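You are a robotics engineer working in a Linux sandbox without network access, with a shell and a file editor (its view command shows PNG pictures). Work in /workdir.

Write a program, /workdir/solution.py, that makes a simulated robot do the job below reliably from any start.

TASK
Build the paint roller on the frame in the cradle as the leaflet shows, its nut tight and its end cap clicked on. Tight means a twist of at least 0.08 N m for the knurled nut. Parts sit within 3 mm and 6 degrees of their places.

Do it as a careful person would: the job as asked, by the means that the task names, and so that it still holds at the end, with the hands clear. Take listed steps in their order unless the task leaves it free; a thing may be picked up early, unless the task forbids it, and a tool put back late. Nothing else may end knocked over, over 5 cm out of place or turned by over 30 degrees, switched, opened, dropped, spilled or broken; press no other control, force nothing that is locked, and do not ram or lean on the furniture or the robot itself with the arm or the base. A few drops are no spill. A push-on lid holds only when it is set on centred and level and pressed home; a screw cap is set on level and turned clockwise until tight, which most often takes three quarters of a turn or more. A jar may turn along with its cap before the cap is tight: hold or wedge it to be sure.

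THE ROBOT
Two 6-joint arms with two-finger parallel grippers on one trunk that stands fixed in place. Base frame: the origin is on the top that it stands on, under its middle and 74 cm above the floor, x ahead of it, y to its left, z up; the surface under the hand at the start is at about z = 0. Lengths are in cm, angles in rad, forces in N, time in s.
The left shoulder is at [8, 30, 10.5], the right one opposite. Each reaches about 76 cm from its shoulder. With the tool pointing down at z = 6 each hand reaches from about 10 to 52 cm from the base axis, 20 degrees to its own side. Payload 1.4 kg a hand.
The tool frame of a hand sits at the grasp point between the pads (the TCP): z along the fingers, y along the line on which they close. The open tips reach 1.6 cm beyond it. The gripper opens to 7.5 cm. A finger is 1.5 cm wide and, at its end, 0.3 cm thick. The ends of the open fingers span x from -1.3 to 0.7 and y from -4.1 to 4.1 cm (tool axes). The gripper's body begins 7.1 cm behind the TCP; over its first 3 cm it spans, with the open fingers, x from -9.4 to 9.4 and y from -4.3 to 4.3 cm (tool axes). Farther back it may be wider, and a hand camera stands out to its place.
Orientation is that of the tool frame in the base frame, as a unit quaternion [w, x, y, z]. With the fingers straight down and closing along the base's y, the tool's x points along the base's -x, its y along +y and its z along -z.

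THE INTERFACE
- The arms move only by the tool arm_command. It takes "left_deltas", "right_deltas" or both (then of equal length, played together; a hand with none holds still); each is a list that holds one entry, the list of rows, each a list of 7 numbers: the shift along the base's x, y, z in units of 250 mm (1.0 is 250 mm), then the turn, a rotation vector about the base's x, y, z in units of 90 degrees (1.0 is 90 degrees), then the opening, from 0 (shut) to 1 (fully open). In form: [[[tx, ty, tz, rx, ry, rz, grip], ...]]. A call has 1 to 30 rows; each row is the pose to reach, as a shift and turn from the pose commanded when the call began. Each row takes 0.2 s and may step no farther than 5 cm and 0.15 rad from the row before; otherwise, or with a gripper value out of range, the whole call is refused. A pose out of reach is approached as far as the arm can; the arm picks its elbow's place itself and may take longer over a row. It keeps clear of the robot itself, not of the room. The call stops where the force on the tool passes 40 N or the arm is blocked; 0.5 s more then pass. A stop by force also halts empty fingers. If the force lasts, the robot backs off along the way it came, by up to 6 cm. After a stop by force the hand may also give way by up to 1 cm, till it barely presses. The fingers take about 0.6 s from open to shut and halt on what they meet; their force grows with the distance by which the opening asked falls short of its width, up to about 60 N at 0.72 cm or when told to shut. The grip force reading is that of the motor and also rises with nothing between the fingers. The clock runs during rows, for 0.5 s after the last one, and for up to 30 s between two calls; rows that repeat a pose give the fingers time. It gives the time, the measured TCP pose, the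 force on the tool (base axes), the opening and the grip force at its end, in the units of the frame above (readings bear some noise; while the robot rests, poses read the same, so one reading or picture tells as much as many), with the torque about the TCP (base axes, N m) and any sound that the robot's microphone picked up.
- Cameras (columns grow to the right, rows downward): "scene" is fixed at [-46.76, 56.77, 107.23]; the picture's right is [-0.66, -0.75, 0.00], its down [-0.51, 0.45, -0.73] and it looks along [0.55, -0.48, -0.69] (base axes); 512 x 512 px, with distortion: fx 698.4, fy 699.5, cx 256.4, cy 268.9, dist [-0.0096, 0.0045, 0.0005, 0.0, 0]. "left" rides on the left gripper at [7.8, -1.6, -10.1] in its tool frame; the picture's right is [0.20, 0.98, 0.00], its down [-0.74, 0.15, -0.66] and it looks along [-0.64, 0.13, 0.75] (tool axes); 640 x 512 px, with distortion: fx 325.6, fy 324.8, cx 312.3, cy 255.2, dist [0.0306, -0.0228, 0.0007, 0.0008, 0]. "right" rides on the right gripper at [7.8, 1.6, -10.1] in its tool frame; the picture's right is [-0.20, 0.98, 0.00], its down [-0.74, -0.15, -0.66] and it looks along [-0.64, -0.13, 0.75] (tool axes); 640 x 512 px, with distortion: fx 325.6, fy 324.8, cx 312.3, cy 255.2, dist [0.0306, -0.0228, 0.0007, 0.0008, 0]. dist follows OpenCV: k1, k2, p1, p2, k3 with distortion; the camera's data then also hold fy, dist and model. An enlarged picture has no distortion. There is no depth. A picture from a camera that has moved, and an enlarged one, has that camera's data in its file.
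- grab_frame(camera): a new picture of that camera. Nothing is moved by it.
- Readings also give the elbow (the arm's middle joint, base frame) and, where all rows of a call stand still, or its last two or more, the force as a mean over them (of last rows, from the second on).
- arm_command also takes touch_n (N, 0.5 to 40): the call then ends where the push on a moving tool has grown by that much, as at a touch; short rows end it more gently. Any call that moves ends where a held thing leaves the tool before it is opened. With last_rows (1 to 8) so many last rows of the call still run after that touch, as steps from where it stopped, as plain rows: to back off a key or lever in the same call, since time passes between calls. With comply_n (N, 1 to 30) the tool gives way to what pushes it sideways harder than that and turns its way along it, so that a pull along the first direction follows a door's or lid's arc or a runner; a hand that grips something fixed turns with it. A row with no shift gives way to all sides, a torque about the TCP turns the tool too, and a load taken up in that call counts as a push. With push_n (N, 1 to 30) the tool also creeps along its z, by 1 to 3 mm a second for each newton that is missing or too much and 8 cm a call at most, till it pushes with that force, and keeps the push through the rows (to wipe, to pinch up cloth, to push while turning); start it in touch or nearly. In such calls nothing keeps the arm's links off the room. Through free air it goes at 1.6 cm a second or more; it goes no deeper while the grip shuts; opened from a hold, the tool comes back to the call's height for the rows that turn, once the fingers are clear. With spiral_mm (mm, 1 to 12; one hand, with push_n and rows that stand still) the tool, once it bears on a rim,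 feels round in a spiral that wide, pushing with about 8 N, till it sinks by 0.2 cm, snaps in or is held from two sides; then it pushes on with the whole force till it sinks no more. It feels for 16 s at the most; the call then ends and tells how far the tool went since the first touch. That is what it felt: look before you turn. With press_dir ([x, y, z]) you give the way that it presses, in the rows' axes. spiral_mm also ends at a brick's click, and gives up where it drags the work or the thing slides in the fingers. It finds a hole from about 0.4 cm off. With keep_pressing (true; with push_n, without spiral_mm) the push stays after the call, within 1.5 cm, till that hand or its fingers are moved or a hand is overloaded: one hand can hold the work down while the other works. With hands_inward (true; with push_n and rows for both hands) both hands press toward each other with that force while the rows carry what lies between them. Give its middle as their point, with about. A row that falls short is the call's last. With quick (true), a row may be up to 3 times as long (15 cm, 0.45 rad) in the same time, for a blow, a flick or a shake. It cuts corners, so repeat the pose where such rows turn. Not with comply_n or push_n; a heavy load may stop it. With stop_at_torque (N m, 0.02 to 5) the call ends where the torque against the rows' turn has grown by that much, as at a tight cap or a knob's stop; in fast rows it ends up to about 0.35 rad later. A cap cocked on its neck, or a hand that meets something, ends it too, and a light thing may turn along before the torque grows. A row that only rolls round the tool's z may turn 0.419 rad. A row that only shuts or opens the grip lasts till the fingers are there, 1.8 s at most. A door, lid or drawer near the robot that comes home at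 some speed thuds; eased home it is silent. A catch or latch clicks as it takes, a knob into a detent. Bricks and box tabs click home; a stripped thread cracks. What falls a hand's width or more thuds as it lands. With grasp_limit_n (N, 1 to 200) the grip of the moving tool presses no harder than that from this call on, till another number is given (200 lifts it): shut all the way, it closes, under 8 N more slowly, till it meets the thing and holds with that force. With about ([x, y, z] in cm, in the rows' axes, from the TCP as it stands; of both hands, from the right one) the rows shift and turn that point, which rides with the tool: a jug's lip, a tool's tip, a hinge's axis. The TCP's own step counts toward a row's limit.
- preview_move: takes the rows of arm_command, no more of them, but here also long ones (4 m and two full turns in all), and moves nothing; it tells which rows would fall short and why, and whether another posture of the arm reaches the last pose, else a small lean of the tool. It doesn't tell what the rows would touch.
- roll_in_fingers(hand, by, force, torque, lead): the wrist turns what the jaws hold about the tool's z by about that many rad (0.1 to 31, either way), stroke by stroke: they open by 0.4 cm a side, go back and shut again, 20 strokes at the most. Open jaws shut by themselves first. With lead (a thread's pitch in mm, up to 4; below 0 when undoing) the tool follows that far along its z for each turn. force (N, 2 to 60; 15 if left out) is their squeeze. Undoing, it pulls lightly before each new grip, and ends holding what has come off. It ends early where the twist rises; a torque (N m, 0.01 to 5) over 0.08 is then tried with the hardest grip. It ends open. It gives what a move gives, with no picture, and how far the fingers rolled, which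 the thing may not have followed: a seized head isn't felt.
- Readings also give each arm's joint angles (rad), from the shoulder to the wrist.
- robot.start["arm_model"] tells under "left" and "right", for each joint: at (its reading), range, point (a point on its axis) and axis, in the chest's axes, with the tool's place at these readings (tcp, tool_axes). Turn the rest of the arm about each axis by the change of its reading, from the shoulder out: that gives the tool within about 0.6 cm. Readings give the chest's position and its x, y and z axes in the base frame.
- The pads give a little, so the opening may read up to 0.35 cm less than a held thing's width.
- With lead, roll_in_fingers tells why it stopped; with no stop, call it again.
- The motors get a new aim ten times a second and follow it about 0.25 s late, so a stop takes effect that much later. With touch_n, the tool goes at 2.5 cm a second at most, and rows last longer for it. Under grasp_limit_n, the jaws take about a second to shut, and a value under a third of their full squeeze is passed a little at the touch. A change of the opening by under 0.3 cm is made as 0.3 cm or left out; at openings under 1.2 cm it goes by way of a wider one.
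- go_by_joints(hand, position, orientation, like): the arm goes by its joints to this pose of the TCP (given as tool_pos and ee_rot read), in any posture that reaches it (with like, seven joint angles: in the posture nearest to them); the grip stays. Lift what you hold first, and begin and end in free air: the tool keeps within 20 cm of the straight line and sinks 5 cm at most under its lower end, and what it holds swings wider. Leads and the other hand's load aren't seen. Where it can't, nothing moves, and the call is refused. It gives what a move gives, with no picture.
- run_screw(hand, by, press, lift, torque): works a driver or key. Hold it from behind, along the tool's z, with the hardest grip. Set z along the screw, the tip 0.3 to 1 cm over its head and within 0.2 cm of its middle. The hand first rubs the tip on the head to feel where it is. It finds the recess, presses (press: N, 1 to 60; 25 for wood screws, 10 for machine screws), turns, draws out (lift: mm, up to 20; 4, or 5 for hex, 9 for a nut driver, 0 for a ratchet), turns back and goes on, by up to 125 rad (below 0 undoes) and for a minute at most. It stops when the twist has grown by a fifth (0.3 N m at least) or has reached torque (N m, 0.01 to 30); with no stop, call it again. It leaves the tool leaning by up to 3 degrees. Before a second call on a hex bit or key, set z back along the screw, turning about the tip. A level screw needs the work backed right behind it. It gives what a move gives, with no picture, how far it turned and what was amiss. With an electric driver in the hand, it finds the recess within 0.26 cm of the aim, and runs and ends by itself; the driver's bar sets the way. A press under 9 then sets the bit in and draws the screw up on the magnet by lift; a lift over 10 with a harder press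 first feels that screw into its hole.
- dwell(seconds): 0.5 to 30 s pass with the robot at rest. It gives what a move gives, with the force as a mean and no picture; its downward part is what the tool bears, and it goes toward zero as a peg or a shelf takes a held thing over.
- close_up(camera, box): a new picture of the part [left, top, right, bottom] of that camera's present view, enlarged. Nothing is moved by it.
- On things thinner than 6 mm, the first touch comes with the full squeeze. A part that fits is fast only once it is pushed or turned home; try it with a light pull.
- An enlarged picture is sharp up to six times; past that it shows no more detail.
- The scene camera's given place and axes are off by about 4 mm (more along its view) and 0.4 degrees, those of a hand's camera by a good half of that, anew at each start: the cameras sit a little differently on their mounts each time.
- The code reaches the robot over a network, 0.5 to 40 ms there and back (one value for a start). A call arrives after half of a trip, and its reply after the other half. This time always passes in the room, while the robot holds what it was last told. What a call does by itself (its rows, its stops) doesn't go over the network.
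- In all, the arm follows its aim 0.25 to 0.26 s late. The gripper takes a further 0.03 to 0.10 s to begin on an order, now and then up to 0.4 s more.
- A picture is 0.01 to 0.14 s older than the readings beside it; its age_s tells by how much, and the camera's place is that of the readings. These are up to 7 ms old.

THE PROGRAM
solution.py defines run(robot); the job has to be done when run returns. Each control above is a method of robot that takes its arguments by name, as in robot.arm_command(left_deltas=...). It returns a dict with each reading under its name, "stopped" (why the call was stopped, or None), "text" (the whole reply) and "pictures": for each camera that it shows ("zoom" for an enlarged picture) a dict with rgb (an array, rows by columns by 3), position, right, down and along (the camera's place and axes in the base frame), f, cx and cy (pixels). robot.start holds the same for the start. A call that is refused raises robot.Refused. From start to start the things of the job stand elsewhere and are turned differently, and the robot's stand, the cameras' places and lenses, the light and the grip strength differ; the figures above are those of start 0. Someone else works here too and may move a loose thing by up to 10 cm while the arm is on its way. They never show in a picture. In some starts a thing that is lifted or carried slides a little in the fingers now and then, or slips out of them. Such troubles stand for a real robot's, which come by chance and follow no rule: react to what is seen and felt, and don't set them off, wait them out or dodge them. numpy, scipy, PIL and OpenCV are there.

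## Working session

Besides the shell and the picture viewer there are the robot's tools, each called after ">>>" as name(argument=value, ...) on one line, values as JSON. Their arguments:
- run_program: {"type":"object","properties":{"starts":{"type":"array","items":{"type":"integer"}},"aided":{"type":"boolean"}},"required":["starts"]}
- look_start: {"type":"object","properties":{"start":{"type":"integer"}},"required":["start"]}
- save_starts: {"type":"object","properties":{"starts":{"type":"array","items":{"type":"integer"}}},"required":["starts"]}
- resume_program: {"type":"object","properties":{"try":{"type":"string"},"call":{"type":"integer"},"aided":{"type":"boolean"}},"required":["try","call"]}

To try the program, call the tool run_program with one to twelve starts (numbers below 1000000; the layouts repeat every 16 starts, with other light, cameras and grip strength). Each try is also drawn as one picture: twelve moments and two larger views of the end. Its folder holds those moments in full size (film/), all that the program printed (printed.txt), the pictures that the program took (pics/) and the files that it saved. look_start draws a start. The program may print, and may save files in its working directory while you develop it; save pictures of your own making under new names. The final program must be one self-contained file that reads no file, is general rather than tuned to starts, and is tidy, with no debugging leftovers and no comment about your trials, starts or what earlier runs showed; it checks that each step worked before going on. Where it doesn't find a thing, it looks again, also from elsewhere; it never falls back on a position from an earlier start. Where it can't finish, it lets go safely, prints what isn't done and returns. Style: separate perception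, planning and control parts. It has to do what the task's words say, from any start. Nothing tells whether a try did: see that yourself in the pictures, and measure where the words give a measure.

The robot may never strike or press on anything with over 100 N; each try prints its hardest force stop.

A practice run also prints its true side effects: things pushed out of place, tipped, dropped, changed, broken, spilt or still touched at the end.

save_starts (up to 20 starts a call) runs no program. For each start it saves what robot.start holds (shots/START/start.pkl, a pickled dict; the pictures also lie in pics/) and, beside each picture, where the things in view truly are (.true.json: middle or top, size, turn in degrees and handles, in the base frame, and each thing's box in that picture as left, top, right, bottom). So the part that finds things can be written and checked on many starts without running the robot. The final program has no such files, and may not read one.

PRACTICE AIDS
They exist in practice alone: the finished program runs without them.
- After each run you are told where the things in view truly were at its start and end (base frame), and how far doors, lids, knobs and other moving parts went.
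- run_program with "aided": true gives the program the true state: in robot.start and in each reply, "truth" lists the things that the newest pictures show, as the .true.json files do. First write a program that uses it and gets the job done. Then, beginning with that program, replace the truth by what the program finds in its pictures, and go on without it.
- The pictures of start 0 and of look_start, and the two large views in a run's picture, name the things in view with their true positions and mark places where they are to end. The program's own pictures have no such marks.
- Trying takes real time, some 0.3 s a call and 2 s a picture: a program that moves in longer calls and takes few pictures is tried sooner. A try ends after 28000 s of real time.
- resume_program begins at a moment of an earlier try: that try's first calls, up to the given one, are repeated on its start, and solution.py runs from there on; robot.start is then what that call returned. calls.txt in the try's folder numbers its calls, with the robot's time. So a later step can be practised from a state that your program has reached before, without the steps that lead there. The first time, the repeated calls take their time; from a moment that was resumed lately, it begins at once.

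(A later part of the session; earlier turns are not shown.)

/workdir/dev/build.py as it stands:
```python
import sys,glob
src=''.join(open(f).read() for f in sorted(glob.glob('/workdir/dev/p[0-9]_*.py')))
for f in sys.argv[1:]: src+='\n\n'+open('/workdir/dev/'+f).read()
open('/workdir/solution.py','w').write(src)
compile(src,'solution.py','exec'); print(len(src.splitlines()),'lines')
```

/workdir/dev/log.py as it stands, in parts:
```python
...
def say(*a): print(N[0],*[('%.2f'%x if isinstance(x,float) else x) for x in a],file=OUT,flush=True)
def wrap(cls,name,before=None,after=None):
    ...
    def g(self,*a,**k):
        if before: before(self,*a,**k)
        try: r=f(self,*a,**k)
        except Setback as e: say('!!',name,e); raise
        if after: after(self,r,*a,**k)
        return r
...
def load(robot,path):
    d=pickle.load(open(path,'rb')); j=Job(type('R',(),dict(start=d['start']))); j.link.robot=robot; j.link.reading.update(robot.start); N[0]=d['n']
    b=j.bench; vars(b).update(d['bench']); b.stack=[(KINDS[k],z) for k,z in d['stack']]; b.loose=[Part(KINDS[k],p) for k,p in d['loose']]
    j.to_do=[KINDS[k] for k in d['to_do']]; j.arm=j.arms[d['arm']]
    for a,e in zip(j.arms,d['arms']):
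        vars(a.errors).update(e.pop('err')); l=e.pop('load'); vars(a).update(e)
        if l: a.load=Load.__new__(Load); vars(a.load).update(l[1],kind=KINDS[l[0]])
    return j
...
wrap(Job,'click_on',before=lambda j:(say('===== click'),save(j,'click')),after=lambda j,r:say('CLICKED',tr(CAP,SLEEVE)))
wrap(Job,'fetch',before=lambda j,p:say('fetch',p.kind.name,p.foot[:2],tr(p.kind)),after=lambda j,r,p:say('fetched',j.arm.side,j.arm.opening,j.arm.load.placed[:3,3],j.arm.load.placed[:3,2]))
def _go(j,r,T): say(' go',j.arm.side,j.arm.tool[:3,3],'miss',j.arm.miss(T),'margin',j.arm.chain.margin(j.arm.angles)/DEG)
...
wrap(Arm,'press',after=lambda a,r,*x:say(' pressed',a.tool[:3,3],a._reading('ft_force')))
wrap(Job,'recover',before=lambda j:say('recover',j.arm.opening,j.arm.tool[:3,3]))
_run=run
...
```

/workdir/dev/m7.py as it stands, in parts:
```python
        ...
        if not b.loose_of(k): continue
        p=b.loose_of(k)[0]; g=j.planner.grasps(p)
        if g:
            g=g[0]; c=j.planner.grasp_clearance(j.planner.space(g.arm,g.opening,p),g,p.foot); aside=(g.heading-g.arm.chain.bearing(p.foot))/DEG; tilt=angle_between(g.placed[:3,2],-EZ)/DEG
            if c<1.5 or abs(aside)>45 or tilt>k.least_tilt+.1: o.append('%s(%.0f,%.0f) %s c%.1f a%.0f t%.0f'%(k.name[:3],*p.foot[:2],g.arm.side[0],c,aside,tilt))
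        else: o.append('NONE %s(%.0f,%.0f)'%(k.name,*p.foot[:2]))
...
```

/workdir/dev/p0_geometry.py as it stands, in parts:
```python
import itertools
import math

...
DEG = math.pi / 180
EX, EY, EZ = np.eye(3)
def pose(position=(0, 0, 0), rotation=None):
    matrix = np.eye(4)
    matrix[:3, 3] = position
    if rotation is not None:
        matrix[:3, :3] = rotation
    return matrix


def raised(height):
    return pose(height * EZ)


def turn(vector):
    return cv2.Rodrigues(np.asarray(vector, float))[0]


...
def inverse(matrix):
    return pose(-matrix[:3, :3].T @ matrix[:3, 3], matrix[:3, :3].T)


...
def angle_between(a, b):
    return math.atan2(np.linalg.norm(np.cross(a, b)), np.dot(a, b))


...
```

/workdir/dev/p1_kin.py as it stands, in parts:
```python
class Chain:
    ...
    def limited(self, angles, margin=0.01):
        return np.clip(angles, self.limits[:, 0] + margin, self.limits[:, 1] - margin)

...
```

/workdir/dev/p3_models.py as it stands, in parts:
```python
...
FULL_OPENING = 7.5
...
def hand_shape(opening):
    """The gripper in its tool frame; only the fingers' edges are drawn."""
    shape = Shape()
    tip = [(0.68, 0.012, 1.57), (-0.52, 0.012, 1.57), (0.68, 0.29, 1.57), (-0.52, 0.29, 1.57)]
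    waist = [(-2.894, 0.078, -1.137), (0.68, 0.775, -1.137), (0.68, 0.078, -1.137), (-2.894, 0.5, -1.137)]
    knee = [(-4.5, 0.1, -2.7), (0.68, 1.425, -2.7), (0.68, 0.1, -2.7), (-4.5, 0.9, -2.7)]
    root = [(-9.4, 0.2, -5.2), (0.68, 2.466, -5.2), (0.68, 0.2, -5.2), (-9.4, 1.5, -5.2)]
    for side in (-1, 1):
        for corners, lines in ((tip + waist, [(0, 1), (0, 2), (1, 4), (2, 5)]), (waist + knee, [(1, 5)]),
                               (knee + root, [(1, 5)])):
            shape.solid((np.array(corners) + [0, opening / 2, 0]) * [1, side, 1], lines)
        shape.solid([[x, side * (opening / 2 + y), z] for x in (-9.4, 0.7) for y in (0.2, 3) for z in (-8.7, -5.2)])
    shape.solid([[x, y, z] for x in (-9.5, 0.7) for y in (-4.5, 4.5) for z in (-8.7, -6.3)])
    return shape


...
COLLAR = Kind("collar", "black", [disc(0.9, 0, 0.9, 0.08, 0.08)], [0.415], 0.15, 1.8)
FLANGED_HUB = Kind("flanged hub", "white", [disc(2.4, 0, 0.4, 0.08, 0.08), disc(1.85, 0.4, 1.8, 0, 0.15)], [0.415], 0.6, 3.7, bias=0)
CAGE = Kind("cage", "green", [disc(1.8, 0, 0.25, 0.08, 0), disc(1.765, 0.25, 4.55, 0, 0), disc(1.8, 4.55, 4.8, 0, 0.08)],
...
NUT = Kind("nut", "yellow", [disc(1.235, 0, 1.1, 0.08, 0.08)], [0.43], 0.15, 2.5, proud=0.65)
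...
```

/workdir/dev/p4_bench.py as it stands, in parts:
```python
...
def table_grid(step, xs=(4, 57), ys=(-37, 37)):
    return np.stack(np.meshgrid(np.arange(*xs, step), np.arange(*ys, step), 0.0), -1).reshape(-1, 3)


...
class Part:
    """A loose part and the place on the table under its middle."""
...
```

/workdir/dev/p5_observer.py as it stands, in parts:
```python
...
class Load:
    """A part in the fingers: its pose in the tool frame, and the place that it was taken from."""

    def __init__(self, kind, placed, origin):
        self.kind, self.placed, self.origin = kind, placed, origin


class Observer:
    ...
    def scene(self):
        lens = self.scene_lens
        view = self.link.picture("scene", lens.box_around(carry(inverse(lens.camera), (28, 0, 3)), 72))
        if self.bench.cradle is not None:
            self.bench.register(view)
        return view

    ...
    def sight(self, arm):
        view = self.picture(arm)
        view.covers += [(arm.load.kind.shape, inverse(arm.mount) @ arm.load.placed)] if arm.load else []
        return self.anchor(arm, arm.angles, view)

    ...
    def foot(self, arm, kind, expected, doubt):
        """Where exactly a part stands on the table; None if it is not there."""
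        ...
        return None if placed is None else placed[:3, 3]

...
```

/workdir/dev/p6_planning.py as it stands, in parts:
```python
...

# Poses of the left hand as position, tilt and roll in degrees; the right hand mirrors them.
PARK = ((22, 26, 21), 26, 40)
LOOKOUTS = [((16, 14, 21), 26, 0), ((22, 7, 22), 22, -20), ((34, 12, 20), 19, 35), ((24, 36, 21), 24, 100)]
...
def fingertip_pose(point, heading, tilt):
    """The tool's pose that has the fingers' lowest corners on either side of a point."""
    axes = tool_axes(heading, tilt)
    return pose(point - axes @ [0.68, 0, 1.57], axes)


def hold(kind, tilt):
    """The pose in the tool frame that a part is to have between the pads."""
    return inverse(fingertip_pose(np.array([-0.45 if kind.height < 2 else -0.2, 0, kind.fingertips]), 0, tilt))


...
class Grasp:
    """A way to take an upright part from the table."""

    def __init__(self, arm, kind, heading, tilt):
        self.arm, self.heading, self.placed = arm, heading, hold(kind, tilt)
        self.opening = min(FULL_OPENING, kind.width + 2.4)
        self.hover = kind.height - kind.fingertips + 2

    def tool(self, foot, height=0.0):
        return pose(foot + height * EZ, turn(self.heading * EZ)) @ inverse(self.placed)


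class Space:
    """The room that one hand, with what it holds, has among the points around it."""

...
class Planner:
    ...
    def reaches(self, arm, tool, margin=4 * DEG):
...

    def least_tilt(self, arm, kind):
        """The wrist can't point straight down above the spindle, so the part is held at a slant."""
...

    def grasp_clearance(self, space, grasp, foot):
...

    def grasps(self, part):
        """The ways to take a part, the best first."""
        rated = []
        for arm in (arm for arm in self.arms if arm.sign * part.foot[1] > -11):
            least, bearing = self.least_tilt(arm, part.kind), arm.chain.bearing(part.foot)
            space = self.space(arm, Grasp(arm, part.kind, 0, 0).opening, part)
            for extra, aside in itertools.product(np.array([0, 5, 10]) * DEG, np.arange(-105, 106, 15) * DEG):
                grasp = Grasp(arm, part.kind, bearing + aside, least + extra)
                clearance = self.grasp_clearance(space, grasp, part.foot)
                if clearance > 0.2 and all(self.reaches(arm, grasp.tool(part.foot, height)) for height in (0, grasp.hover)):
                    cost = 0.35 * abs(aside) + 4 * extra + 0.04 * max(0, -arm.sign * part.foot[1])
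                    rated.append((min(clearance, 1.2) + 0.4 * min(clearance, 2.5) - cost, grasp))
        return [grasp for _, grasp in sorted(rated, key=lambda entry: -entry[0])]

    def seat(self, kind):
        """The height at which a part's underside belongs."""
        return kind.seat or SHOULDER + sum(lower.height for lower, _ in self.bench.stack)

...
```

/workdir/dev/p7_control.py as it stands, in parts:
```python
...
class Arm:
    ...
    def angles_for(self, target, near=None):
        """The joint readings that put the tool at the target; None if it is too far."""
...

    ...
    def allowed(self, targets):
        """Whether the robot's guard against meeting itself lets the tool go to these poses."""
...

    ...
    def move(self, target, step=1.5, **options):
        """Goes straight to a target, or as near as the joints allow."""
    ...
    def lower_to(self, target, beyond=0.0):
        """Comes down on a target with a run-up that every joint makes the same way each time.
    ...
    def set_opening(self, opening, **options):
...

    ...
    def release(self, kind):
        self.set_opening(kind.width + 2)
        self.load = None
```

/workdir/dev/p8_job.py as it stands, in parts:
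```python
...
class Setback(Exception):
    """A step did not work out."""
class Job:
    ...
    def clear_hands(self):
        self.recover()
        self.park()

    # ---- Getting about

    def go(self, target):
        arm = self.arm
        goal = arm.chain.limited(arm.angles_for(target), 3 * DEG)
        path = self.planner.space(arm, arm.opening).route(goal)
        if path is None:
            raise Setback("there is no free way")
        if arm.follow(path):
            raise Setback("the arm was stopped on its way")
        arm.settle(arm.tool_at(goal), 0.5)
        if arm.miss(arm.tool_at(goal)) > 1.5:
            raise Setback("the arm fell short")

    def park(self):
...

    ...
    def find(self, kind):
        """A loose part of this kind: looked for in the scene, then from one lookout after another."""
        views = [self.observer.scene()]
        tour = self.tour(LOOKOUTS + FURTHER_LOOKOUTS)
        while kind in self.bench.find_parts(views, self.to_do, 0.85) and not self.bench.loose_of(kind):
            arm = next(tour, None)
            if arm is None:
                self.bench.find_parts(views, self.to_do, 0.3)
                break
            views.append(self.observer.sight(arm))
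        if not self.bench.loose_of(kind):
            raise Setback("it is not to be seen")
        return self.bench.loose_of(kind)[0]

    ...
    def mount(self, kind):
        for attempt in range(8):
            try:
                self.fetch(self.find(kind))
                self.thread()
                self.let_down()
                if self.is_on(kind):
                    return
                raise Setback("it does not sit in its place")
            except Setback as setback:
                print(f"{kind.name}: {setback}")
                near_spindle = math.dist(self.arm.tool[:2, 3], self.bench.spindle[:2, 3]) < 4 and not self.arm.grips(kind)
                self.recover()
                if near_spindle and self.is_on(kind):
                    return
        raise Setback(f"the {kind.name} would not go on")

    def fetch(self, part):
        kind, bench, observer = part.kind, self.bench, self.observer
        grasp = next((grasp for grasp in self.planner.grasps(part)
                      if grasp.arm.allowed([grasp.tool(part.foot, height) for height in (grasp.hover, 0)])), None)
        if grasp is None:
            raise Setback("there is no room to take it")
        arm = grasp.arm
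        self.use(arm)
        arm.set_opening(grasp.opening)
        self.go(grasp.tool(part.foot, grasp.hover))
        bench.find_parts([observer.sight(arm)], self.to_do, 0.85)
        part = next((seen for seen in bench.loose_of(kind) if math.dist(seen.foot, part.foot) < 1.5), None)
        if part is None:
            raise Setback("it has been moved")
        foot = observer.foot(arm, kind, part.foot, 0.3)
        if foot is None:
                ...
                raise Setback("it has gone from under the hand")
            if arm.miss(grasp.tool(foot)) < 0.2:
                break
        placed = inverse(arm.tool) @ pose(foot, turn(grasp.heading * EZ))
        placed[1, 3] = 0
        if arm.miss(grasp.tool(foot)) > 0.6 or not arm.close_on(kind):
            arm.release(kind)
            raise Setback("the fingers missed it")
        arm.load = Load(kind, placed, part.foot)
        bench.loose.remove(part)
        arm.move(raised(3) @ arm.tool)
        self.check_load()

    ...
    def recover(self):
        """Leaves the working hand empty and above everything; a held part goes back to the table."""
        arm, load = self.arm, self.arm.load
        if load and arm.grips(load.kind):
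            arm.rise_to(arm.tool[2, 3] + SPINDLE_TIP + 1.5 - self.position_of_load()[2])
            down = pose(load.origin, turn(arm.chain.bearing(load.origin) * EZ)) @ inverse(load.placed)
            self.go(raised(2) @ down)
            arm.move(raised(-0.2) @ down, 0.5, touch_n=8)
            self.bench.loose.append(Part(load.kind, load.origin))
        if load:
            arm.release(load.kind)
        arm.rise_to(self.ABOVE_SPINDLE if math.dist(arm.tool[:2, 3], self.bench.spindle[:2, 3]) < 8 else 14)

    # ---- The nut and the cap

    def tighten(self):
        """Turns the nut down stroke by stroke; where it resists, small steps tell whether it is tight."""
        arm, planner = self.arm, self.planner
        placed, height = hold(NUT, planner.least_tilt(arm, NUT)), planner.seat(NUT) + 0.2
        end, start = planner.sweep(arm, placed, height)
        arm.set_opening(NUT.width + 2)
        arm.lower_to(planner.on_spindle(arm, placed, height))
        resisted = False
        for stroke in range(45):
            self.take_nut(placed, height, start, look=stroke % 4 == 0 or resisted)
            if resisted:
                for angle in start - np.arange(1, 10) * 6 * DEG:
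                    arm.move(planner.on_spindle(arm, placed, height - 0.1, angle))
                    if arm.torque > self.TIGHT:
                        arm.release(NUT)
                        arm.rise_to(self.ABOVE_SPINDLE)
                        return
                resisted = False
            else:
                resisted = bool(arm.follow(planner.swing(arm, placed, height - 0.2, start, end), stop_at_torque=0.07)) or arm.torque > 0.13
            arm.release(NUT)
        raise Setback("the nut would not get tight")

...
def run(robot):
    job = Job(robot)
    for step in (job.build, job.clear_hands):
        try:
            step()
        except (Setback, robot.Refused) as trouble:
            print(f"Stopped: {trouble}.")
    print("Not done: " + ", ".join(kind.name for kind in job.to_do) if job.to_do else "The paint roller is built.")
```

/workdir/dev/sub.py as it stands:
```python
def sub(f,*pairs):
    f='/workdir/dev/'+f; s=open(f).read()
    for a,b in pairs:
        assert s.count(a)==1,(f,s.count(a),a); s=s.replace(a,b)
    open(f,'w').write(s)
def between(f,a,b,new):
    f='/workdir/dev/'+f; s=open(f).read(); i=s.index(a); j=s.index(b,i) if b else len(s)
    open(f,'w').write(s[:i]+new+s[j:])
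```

View /tmp/a.png

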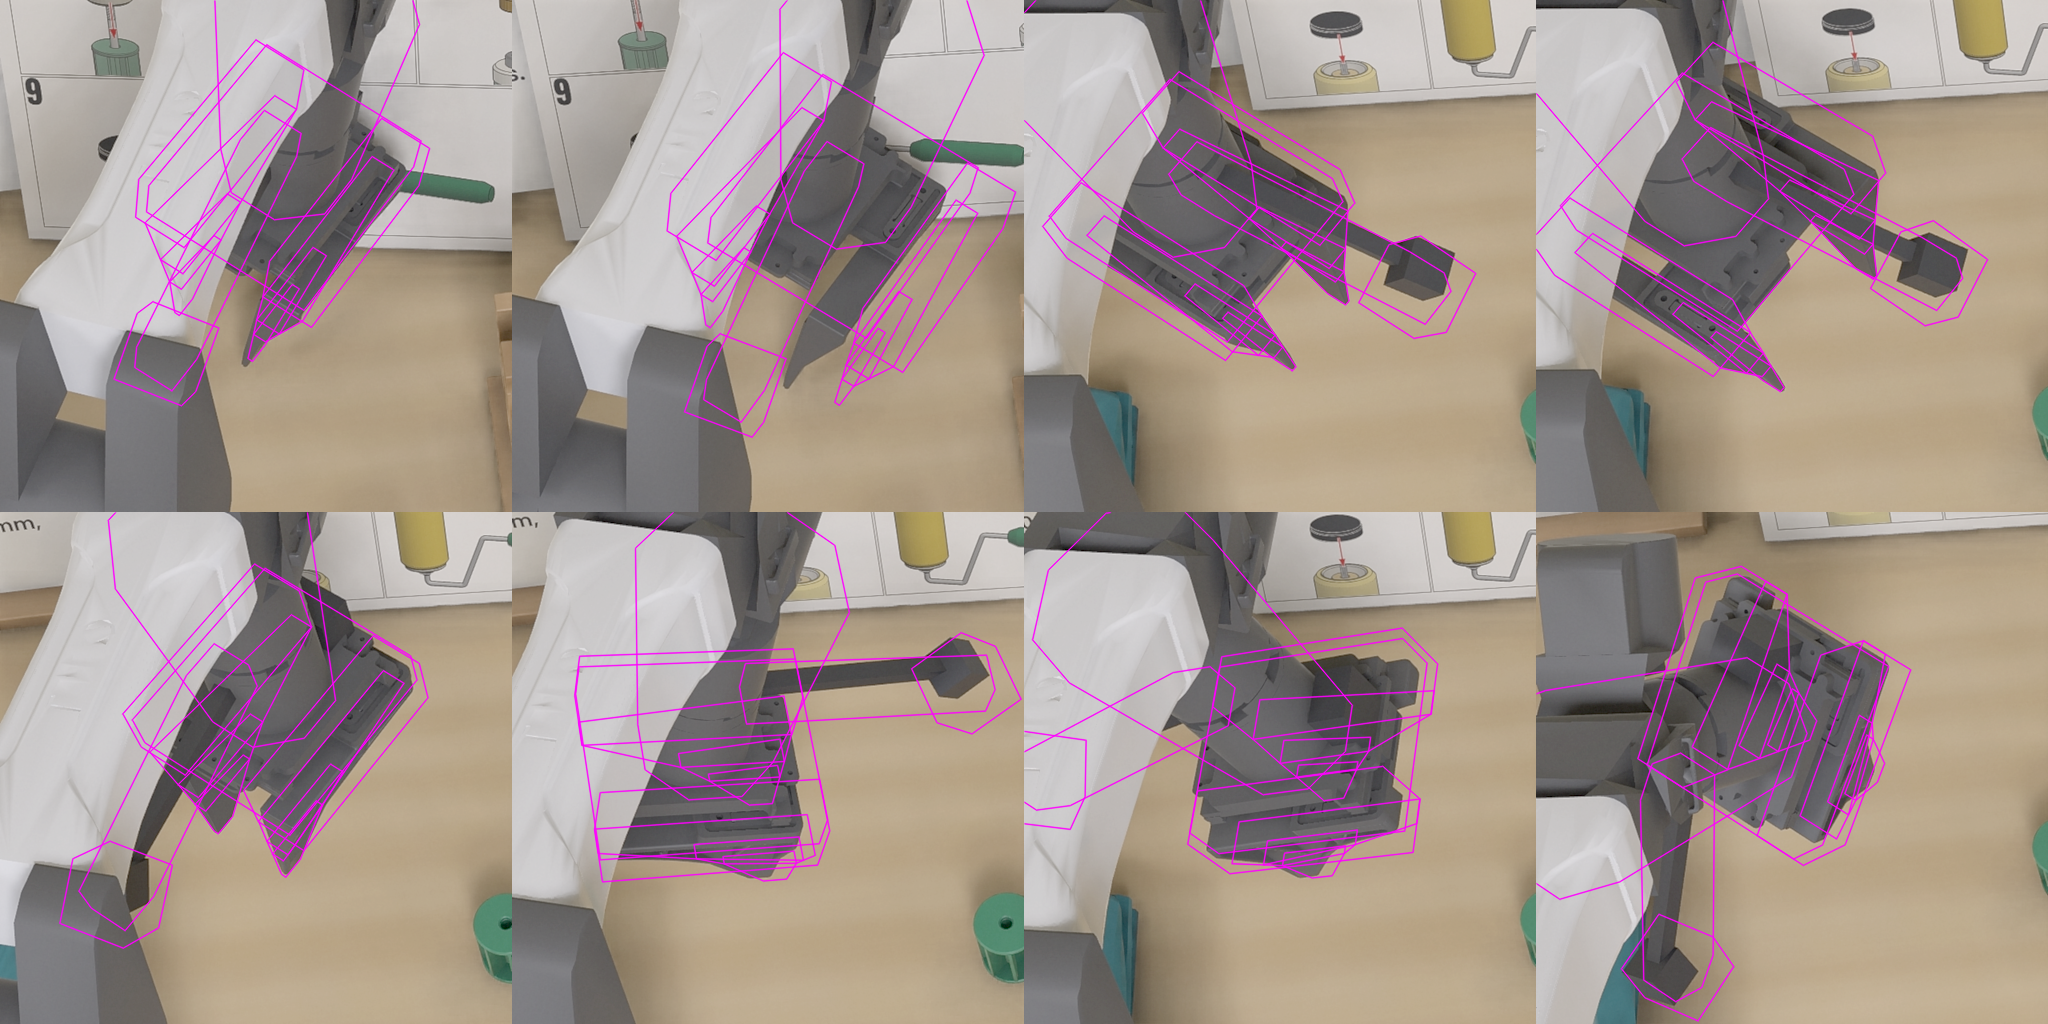

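```bash
cd /workdir
cat > /tmp/e.py <<'E'
import sys; sys.path.insert(0,'/workdir/dev')
from sub import *
sub('p0_geometry.py',('import itertools\n','import heapq\nimport itertools\n'))
sub('p3_models.py',('for y in (0.2, 3) for z','for y in (0.2, 2.5) for z'),('for y in (-4.5, 4.5)','for y in (-4.3, 4.3)'),('0.6, 3.7, bias=0)','0.6, 3.7, bias=0.1)'))
sub('p6_planning.py',
('axes @ [0.68, 0, 1.57]','axes @ [0.68 if tilt >= 0 else -0.52, 0, 1.57]'),
('''    return inverse(fingertip_pose(np.array([-0.45 if kind.height < 2 else -0.2, 0, kind.fingertips]), 0, tilt))''',
'''    behind = math.copysign(0.45 if kind.height < 2 else 0.2, tilt)
    return inverse(fingertip_pose(np.array([-behind, 0, kind.fingertips]), 0, tilt))'''),
('''    """A way to take an upright part from the table."""

    def __init__(self, arm, kind, heading, tilt):
        self.arm, self.heading, self.placed = arm, heading, hold(kind, tilt)
        self.opening = min(FULL_OPENING, kind.width + 2.4)
''','''    """A way to take an upright part from the table.  Unless it is final, it only serves to shift the part."""

    def __init__(self, arm, kind, heading, tilt, final):
        self.arm, self.heading, self.tilt, self.final = arm, heading, tilt, final
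        self.placed, self.opening = hold(kind, tilt), kind.width + FINGER_ROOM
'''),
('''        return pose(foot + height * EZ, turn(self.heading * EZ)) @ inverse(self.placed)
''','''        return pose(foot + height * EZ, turn(self.heading * EZ)) @ inverse(self.placed)

    def resembles(self, other):
        return self.arm is other.arm and math.hypot(self.heading - other.heading, 2 * self.tilt - 2 * other.tilt) < 15 * DEG
'''),
('''
# Poses of the left hand''','''FINGER_ROOM = 1.9

# Poses of the left hand'''))
between('p6_planning.py','    def grasps(self, part):','    def seat(self','''    def grasps(self, part, tried):
        """The ways to take a part, the best first; the costly checks are made only when their turn comes."""
        queue, spaces = [], {}
        for arm in (arm for arm in self.arms if arm.sign * part.foot[1] > -11):
            least, bearing = self.least_tilt(arm, part.kind), arm.chain.bearing(part.foot)
            spaces[arm] = self.space(arm, part.kind.width + FINGER_ROOM, part)
            for extra, aside in itertools.product(np.array([0, 5, 10, 15, -10, -20, -30]) * DEG, np.arange(-105, 106, 7.5) * DEG):
                grasp = Grasp(arm, part.kind, bearing + aside, least + extra, extra >= 0)
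                cost = 0.35 * abs(aside) + 0.04 * max(0, -arm.sign * part.foot[1]) + (4 * extra if grasp.final else 1.3 - extra / 2)
                queue.append((cost + 0.5 * sum(map(grasp.resembles, tried)), len(queue), False, grasp))
        heapq.heapify(queue)
        while queue:
            cost, number, checked, grasp = heapq.heappop(queue)
            if checked:
                yield grasp
                continue
            clearance = self.grasp_clearance(spaces[grasp.arm], grasp, part.foot)
            if clearance > 0.25 and all(self.reaches(grasp.arm, grasp.tool(part.foot, height)) for height in (0, grasp.hover)):
                heapq.heappush(queue, (cost + max(0, 1.2 - clearance) + 0.4 * max(0, 2.5 - clearance), number, True, grasp))

    def free_spots(self, arm):
        """Places in easy reach and far from all else, each with the tool's pose that stands the held part there."""
        spots, space = table_grid(2.0, (26, 39), (8, 25)) * [1, arm.sign, 1], self.space(arm, arm.opening + FINGER_ROOM)
        room = np.linalg.norm(spots[:, None, :2] - space.points[:, :2], axis=2).min(1)
        for spot in spots[np.argsort(-room)]:
            tool = pose(spot, turn(arm.chain.bearing(spot) * EZ)) @ inverse(arm.load.placed)
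            if self.reaches(arm, raised(2) @ tool) and space.clearance(tool) > 1:
                yield spot, tool

''')
sub('p7_control.py',('kind.width + 2)','kind.width + FINGER_ROOM)'))
sub('p5_observer.py',('''    """A part in the fingers: its pose in the tool frame, and the place that it was taken from."""

    def __init__(self, kind, placed, origin):
        self.kind, self.placed, self.origin = kind, placed, origin''','''    """A part in the fingers and its pose in the tool frame."""

    def __init__(self, kind, placed):
        self.kind, self.placed = kind, placed'''))
sub('p8_job.py',
('''        goal = arm.chain.limited(arm.angles_for(target), 3 * DEG)
''','''        if not self.planner.reaches(arm, target, -10 * DEG):
            raise Setback("the arm does not reach there")
        goal = arm.chain.limited(arm.angles_for(target), 3 * DEG)
'''),
('''        views = [self.observer.scene()]
        tour''','''        self.park()
        views = [self.observer.scene()]
        tour'''),
('''        for attempt in range(8):
            try:
                self.fetch(self.find(kind))
''','''        tried = []
        for _ in range(8):
            part = self.find(kind)
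            try:
                tried.append(self.choose_grasp(part, tried))
                self.fetch(part, tried[-1])
                if not tried[-1].final:
                    self.recover()
                    continue
'''),
('''    def fetch(self, part):
        kind, bench, observer = part.kind, self.bench, self.observer
        grasp = next((grasp for grasp in self.planner.grasps(part)
                      if grasp.arm.allowed([grasp.tool(part.foot, height) for height in (grasp.hover, 0)])), None)
        if grasp is None:
            raise Setback("there is no room to take it")
        arm = grasp.arm
''','''    def choose_grasp(self, part, tried):
        for grasp in self.planner.grasps(part, tried):
            if grasp.arm.allowed([grasp.tool(part.foot, height) for height in (grasp.hover, 0)]):
                return grasp
        raise Setback("there is no room to take it")

    def fetch(self, part, grasp):
        arm, kind, bench, observer = grasp.arm, part.kind, self.bench, self.observer
'''),
('Load(kind, placed, part.foot)','Load(kind, placed)'),
('raise Setback("it is not to be seen")','raise Setback(f"the {kind.name} is not to be seen")'),
('''            down = pose(load.origin, turn(arm.chain.bearing(load.origin) * EZ)) @ inverse(load.placed)
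            self.go(raised(2) @ down)
            arm.move(raised(-0.2) @ down, 0.5, touch_n=8)
            self.bench.loose.append(Part(load.kind, load.origin))
''','''            self.set_down()
'''),
('''    # ---- The nut and the cap''','''    def set_down(self):
        arm = self.arm
        for spot, tool in self.planner.free_spots(arm):
            if arm.allowed([raised(2) @ tool, tool]):
                self.go(raised(2) @ tool)
                self.observer.sight(arm)
                arm.lower_to(tool, 0.15)
                self.bench.loose.append(Part(arm.load.kind, spot))
                return
        raise Setback("there is no room to put it down")

    # ---- The nut and the cap'''),
('arm.set_opening(NUT.width + 2)','arm.set_opening(NUT.width + FINGER_ROOM)'),
('''        except (Setback, robot.Refused) as trouble:
            print(f"Stopped: {trouble}.")''','''        except Exception as trouble:
            print(f"Stopped: {trouble}.")'''))
sub('log.py',("before=lambda j,p:say('fetch'","before=lambda j,p,g:say('fetch'"),("after=lambda j,r,p:say('fetched'","after=lambda j,r,p,g:say('fetched'"),
("        except Setback as e: say('!!',name,e); raise","        except Setback as e: say('!!',name,e); raise\n        except Exception: say('!!!',traceback.format_exc()); raise"),
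("wrap(Job,'recover'","wrap(Job,'build'); wrap(Job,'clear_hands'); wrap(Job,'set_down',before=lambda j:say('SETDOWN'))\nwrap(Job,'recover'"))
sub('m7.py',('g=j.planner.grasps(p)','g=next(j.planner.grasps(p,[]),None)'),('g=g[0]; ',''),('angle_between(g.placed[:3,2],-EZ)/DEG','g.tilt/DEG'),('tilt>k.least_tilt+.1','abs(tilt-k.least_tilt)>.1'))
E
python3 /tmp/e.py && python3 dev/m7.py
```

```text
0 5s col(20,16) l c1.1 a-15 t16 | cag(9,4) l c0.8 a8 t19 | col(37,7) r c0.3 a45 t16 | nut(20,10) l c2.1 a60 t16
1 2s col(8,-4) r c0.5 a-8 t16 | end(10,5) l c1.3 a0 t16
2 4s col(20,-6) r c0.6 a-90 t16 | pla(29,-7) r c2.0 a38 t31 | nut(10,-17) r c2.5 a-60 t16 | end(40,-26) r c2.1 a0 t26
3 1s nut(43,-7) r c0.9 a-38 t16
4 1s fla(22,8) l c1.4 a-75 t16
5 2s pla(42,9) l c1.3 a-52 t31
6 1s cag(26,26) l c1.6 a60 t19
7 0s 
8 1s pla(46,10) l c1.4 a22 t16 | col(17,3) r c1.2 a8 t16
9 3s col(18,-2) r c1.2 a15 t16 | col(39,-7) r c1.4 a-38 t16 | end(9,-6) l c1.1 a82 t16
10 3s col(48,18) l c1.6 a-60 t16 | nut(39,-6) r c0.5 a-38 t16
11 4s fla(36,17) l c1.5 a-60 t16 | cag(10,1) l c0.6 a-8 t19 | col(37,-6) l c1.0 a45 t16
12 1s col(34,-6) r c0.9 a-38 t16
13 1s col(47,15) l c2.5 a-52 t16 | fla(25,19) l c2.6 a-60 t16
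14 2s fla(28,20) l c2.5 a60 t16 | nut(17,2) r c1.2 a8 t16
15 2s pla(39,-7) r c0.7 a-45 t16
```

```bash
cd /workdir && grep -n "def grasps" -A24 dev/p6_planning.py | head -40 && cat > /tmp/e.py <<'E'
import sys; sys.path.insert(0,'/workdir/dev')
from sub import *
sub('p6_planning.py',
('''    """A way to take an upright part from the table.  Unless it is final, it only serves to shift the part."""

    def __init__(self, arm, kind, heading, tilt, final):
        self.arm, self.heading, self.tilt, self.final = arm, heading, tilt, final
        self.placed, self.opening = hold(kind, tilt), kind.width + FINGER_ROOM
''','''    """A way to take an upright part from the table.

    The part starts nearer to one finger by off_centre.  A grasp that is not final is too upright
    for the spindle and only serves to bring the part to a better place.
    """

    def __init__(self, arm, kind, heading, tilt, off_centre, final):
        self.arm, self.heading, self.tilt, self.final = arm, heading, tilt, final
        self.placed, self.opening = pose(off_centre * EY) @ hold(kind, tilt), kind.width + FINGER_ROOM
'''),
('''            for extra, aside in itertools.product(np.array([0, 5, 10, 15, -10, -20, -30]) * DEG, np.arange(-105, 106, 7.5) * DEG):
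                grasp = Grasp(arm, part.kind, bearing + aside, least + extra, extra >= 0)
                cost = 0.35 * abs(aside) + 0.04 * max(0, -arm.sign * part.foot[1]) + (4 * extra if grasp.final else 1.3 - extra / 2)
''','''            for extra, aside, off_centre in itertools.product(
                    np.array([0, 5, 10, 15, -10, -20, -30]) * DEG, np.arange(-105, 106, 7.5) * DEG,
                    (0, -0.45, 0.45) if part.kind.height < 2 else (0,)):
                grasp = Grasp(arm, part.kind, bearing + aside, least + extra, off_centre, extra >= 0)
                cost = 0.35 * abs(aside) + 0.8 * abs(off_centre) + 0.04 * max(0, -arm.sign * part.foot[1])
                cost += 4 * extra if grasp.final else 1.3 - extra / 2
'''))
E
python3 /tmp/e.py && python3 dev/m7.py && python3 dev/build.py log.py
```

```text
147:    def grasps(self, part, tried):
148-        """The ways to take a part, the best first; the costly checks are made only when their turn comes."""
149-        queue, spaces = [], {}
150-        for arm in (arm for arm in self.arms if arm.sign * part.foot[1] > -11):
151-            least, bearing = self.least_tilt(arm, part.kind), arm.chain.bearing(part.foot)
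152-            spaces[arm] = self.space(arm, part.kind.width + FINGER_ROOM, part)
153-            for extra, aside in itertools.product(np.array([0, 5, 10, 15, -10, -20, -30]) * DEG, np.arange(-105, 106, 7.5) * DEG):
154-                grasp = Grasp(arm, part.kind, bearing + aside, least + extra, extra >= 0)
155-                cost = 0.35 * abs(aside) + 0.04 * max(0, -arm.sign * part.foot[1]) + (4 * extra if grasp.final else 1.3 - extra / 2)
156-                queue.append((cost + 0.5 * sum(map(grasp.resembles, tried)), len(queue), False, grasp))
157-        heapq.heapify(queue)
158-        while queue:
159-            cost, number, checked, grasp = heapq.heappop(queue)
160-            if checked:
161-                yield grasp
162-                continue
163-            clearance = self.grasp_clearance(spaces[grasp.arm], grasp, part.foot)
164-            if clearance > 0.25 and all(self.reaches(grasp.arm, grasp.tool(part.foot, height)) for height in (0, grasp.hover)):
165-                heapq.heappush(queue, (cost + max(0, 1.2 - clearance) + 0.4 * max(0, 2.5 - clearance), number, True, grasp))
166-
167-    def free_spots(self, arm):
168-        """Places in easy reach and far from all else, each with the tool's pose that stands the held part there."""
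169-        spots, space = table_grid(2.0, (26, 39), (8, 25)) * [1, arm.sign, 1], self.space(arm, arm.opening + FINGER_ROOM)
170-        room = np.linalg.norm(spots[:, None, :2] - space.points[:, :2], axis=2).min(1)
171-        for spot in spots[np.argsort(-room)]:
0 8s col(20,16) l c1.1 a-15 t16 | cag(9,4) l c0.8 a8 t19 | col(37,7) r c0.3 a45 t16 | nut(20,10) l c2.1 a60 t16
1 3s col(8,-4) r c1.0 a-8 t16 | end(10,5) l c1.3 a0 t16
2 8s col(20,-6) r c0.6 a-90 t16 | pla(29,-7) r c2.0 a38 t31 | nut(10,-17) r c2.5 a-60 t16 | end(40,-26) r c2.1 a0 t26
3 2s nut(43,-7) r c1.2 a-38 t16
4 2s fla(22,8) l c1.4 a-75 t16
5 4s pla(42,9) l c0.8 a38 t16
6 1s cag(26,26) l c1.6 a60 t19
7 1s 
8 2s pla(46,10) l c1.4 a22 t16 | col(17,3) r c1.2 a8 t16
9 6s col(18,-2) r c1.2 a15 t16 | col(39,-7) r c1.4 a-38 t16 | end(9,-6) l c1.1 a82 t16
10 5s col(48,18) l c1.6 a-60 t16 | nut(39,-6) r c0.9 a-38 t16
11 6s fla(36,17) l c1.5 a-60 t16 | cag(10,1) l c0.6 a-8 t19 | col(37,-6) l c1.0 a45 t16
12 3s col(34,-6) r c1.3 a-38 t16
13 2s col(47,15) l c2.5 a-52 t16 | fla(25,19) l c2.6 a-60 t16
14 2s fla(28,20) l c2.5 a60 t16 | nut(17,2) r c1.2 a8 t16
15 3s pla(39,-7) r c1.0 a-38 t16
1649 lines
```

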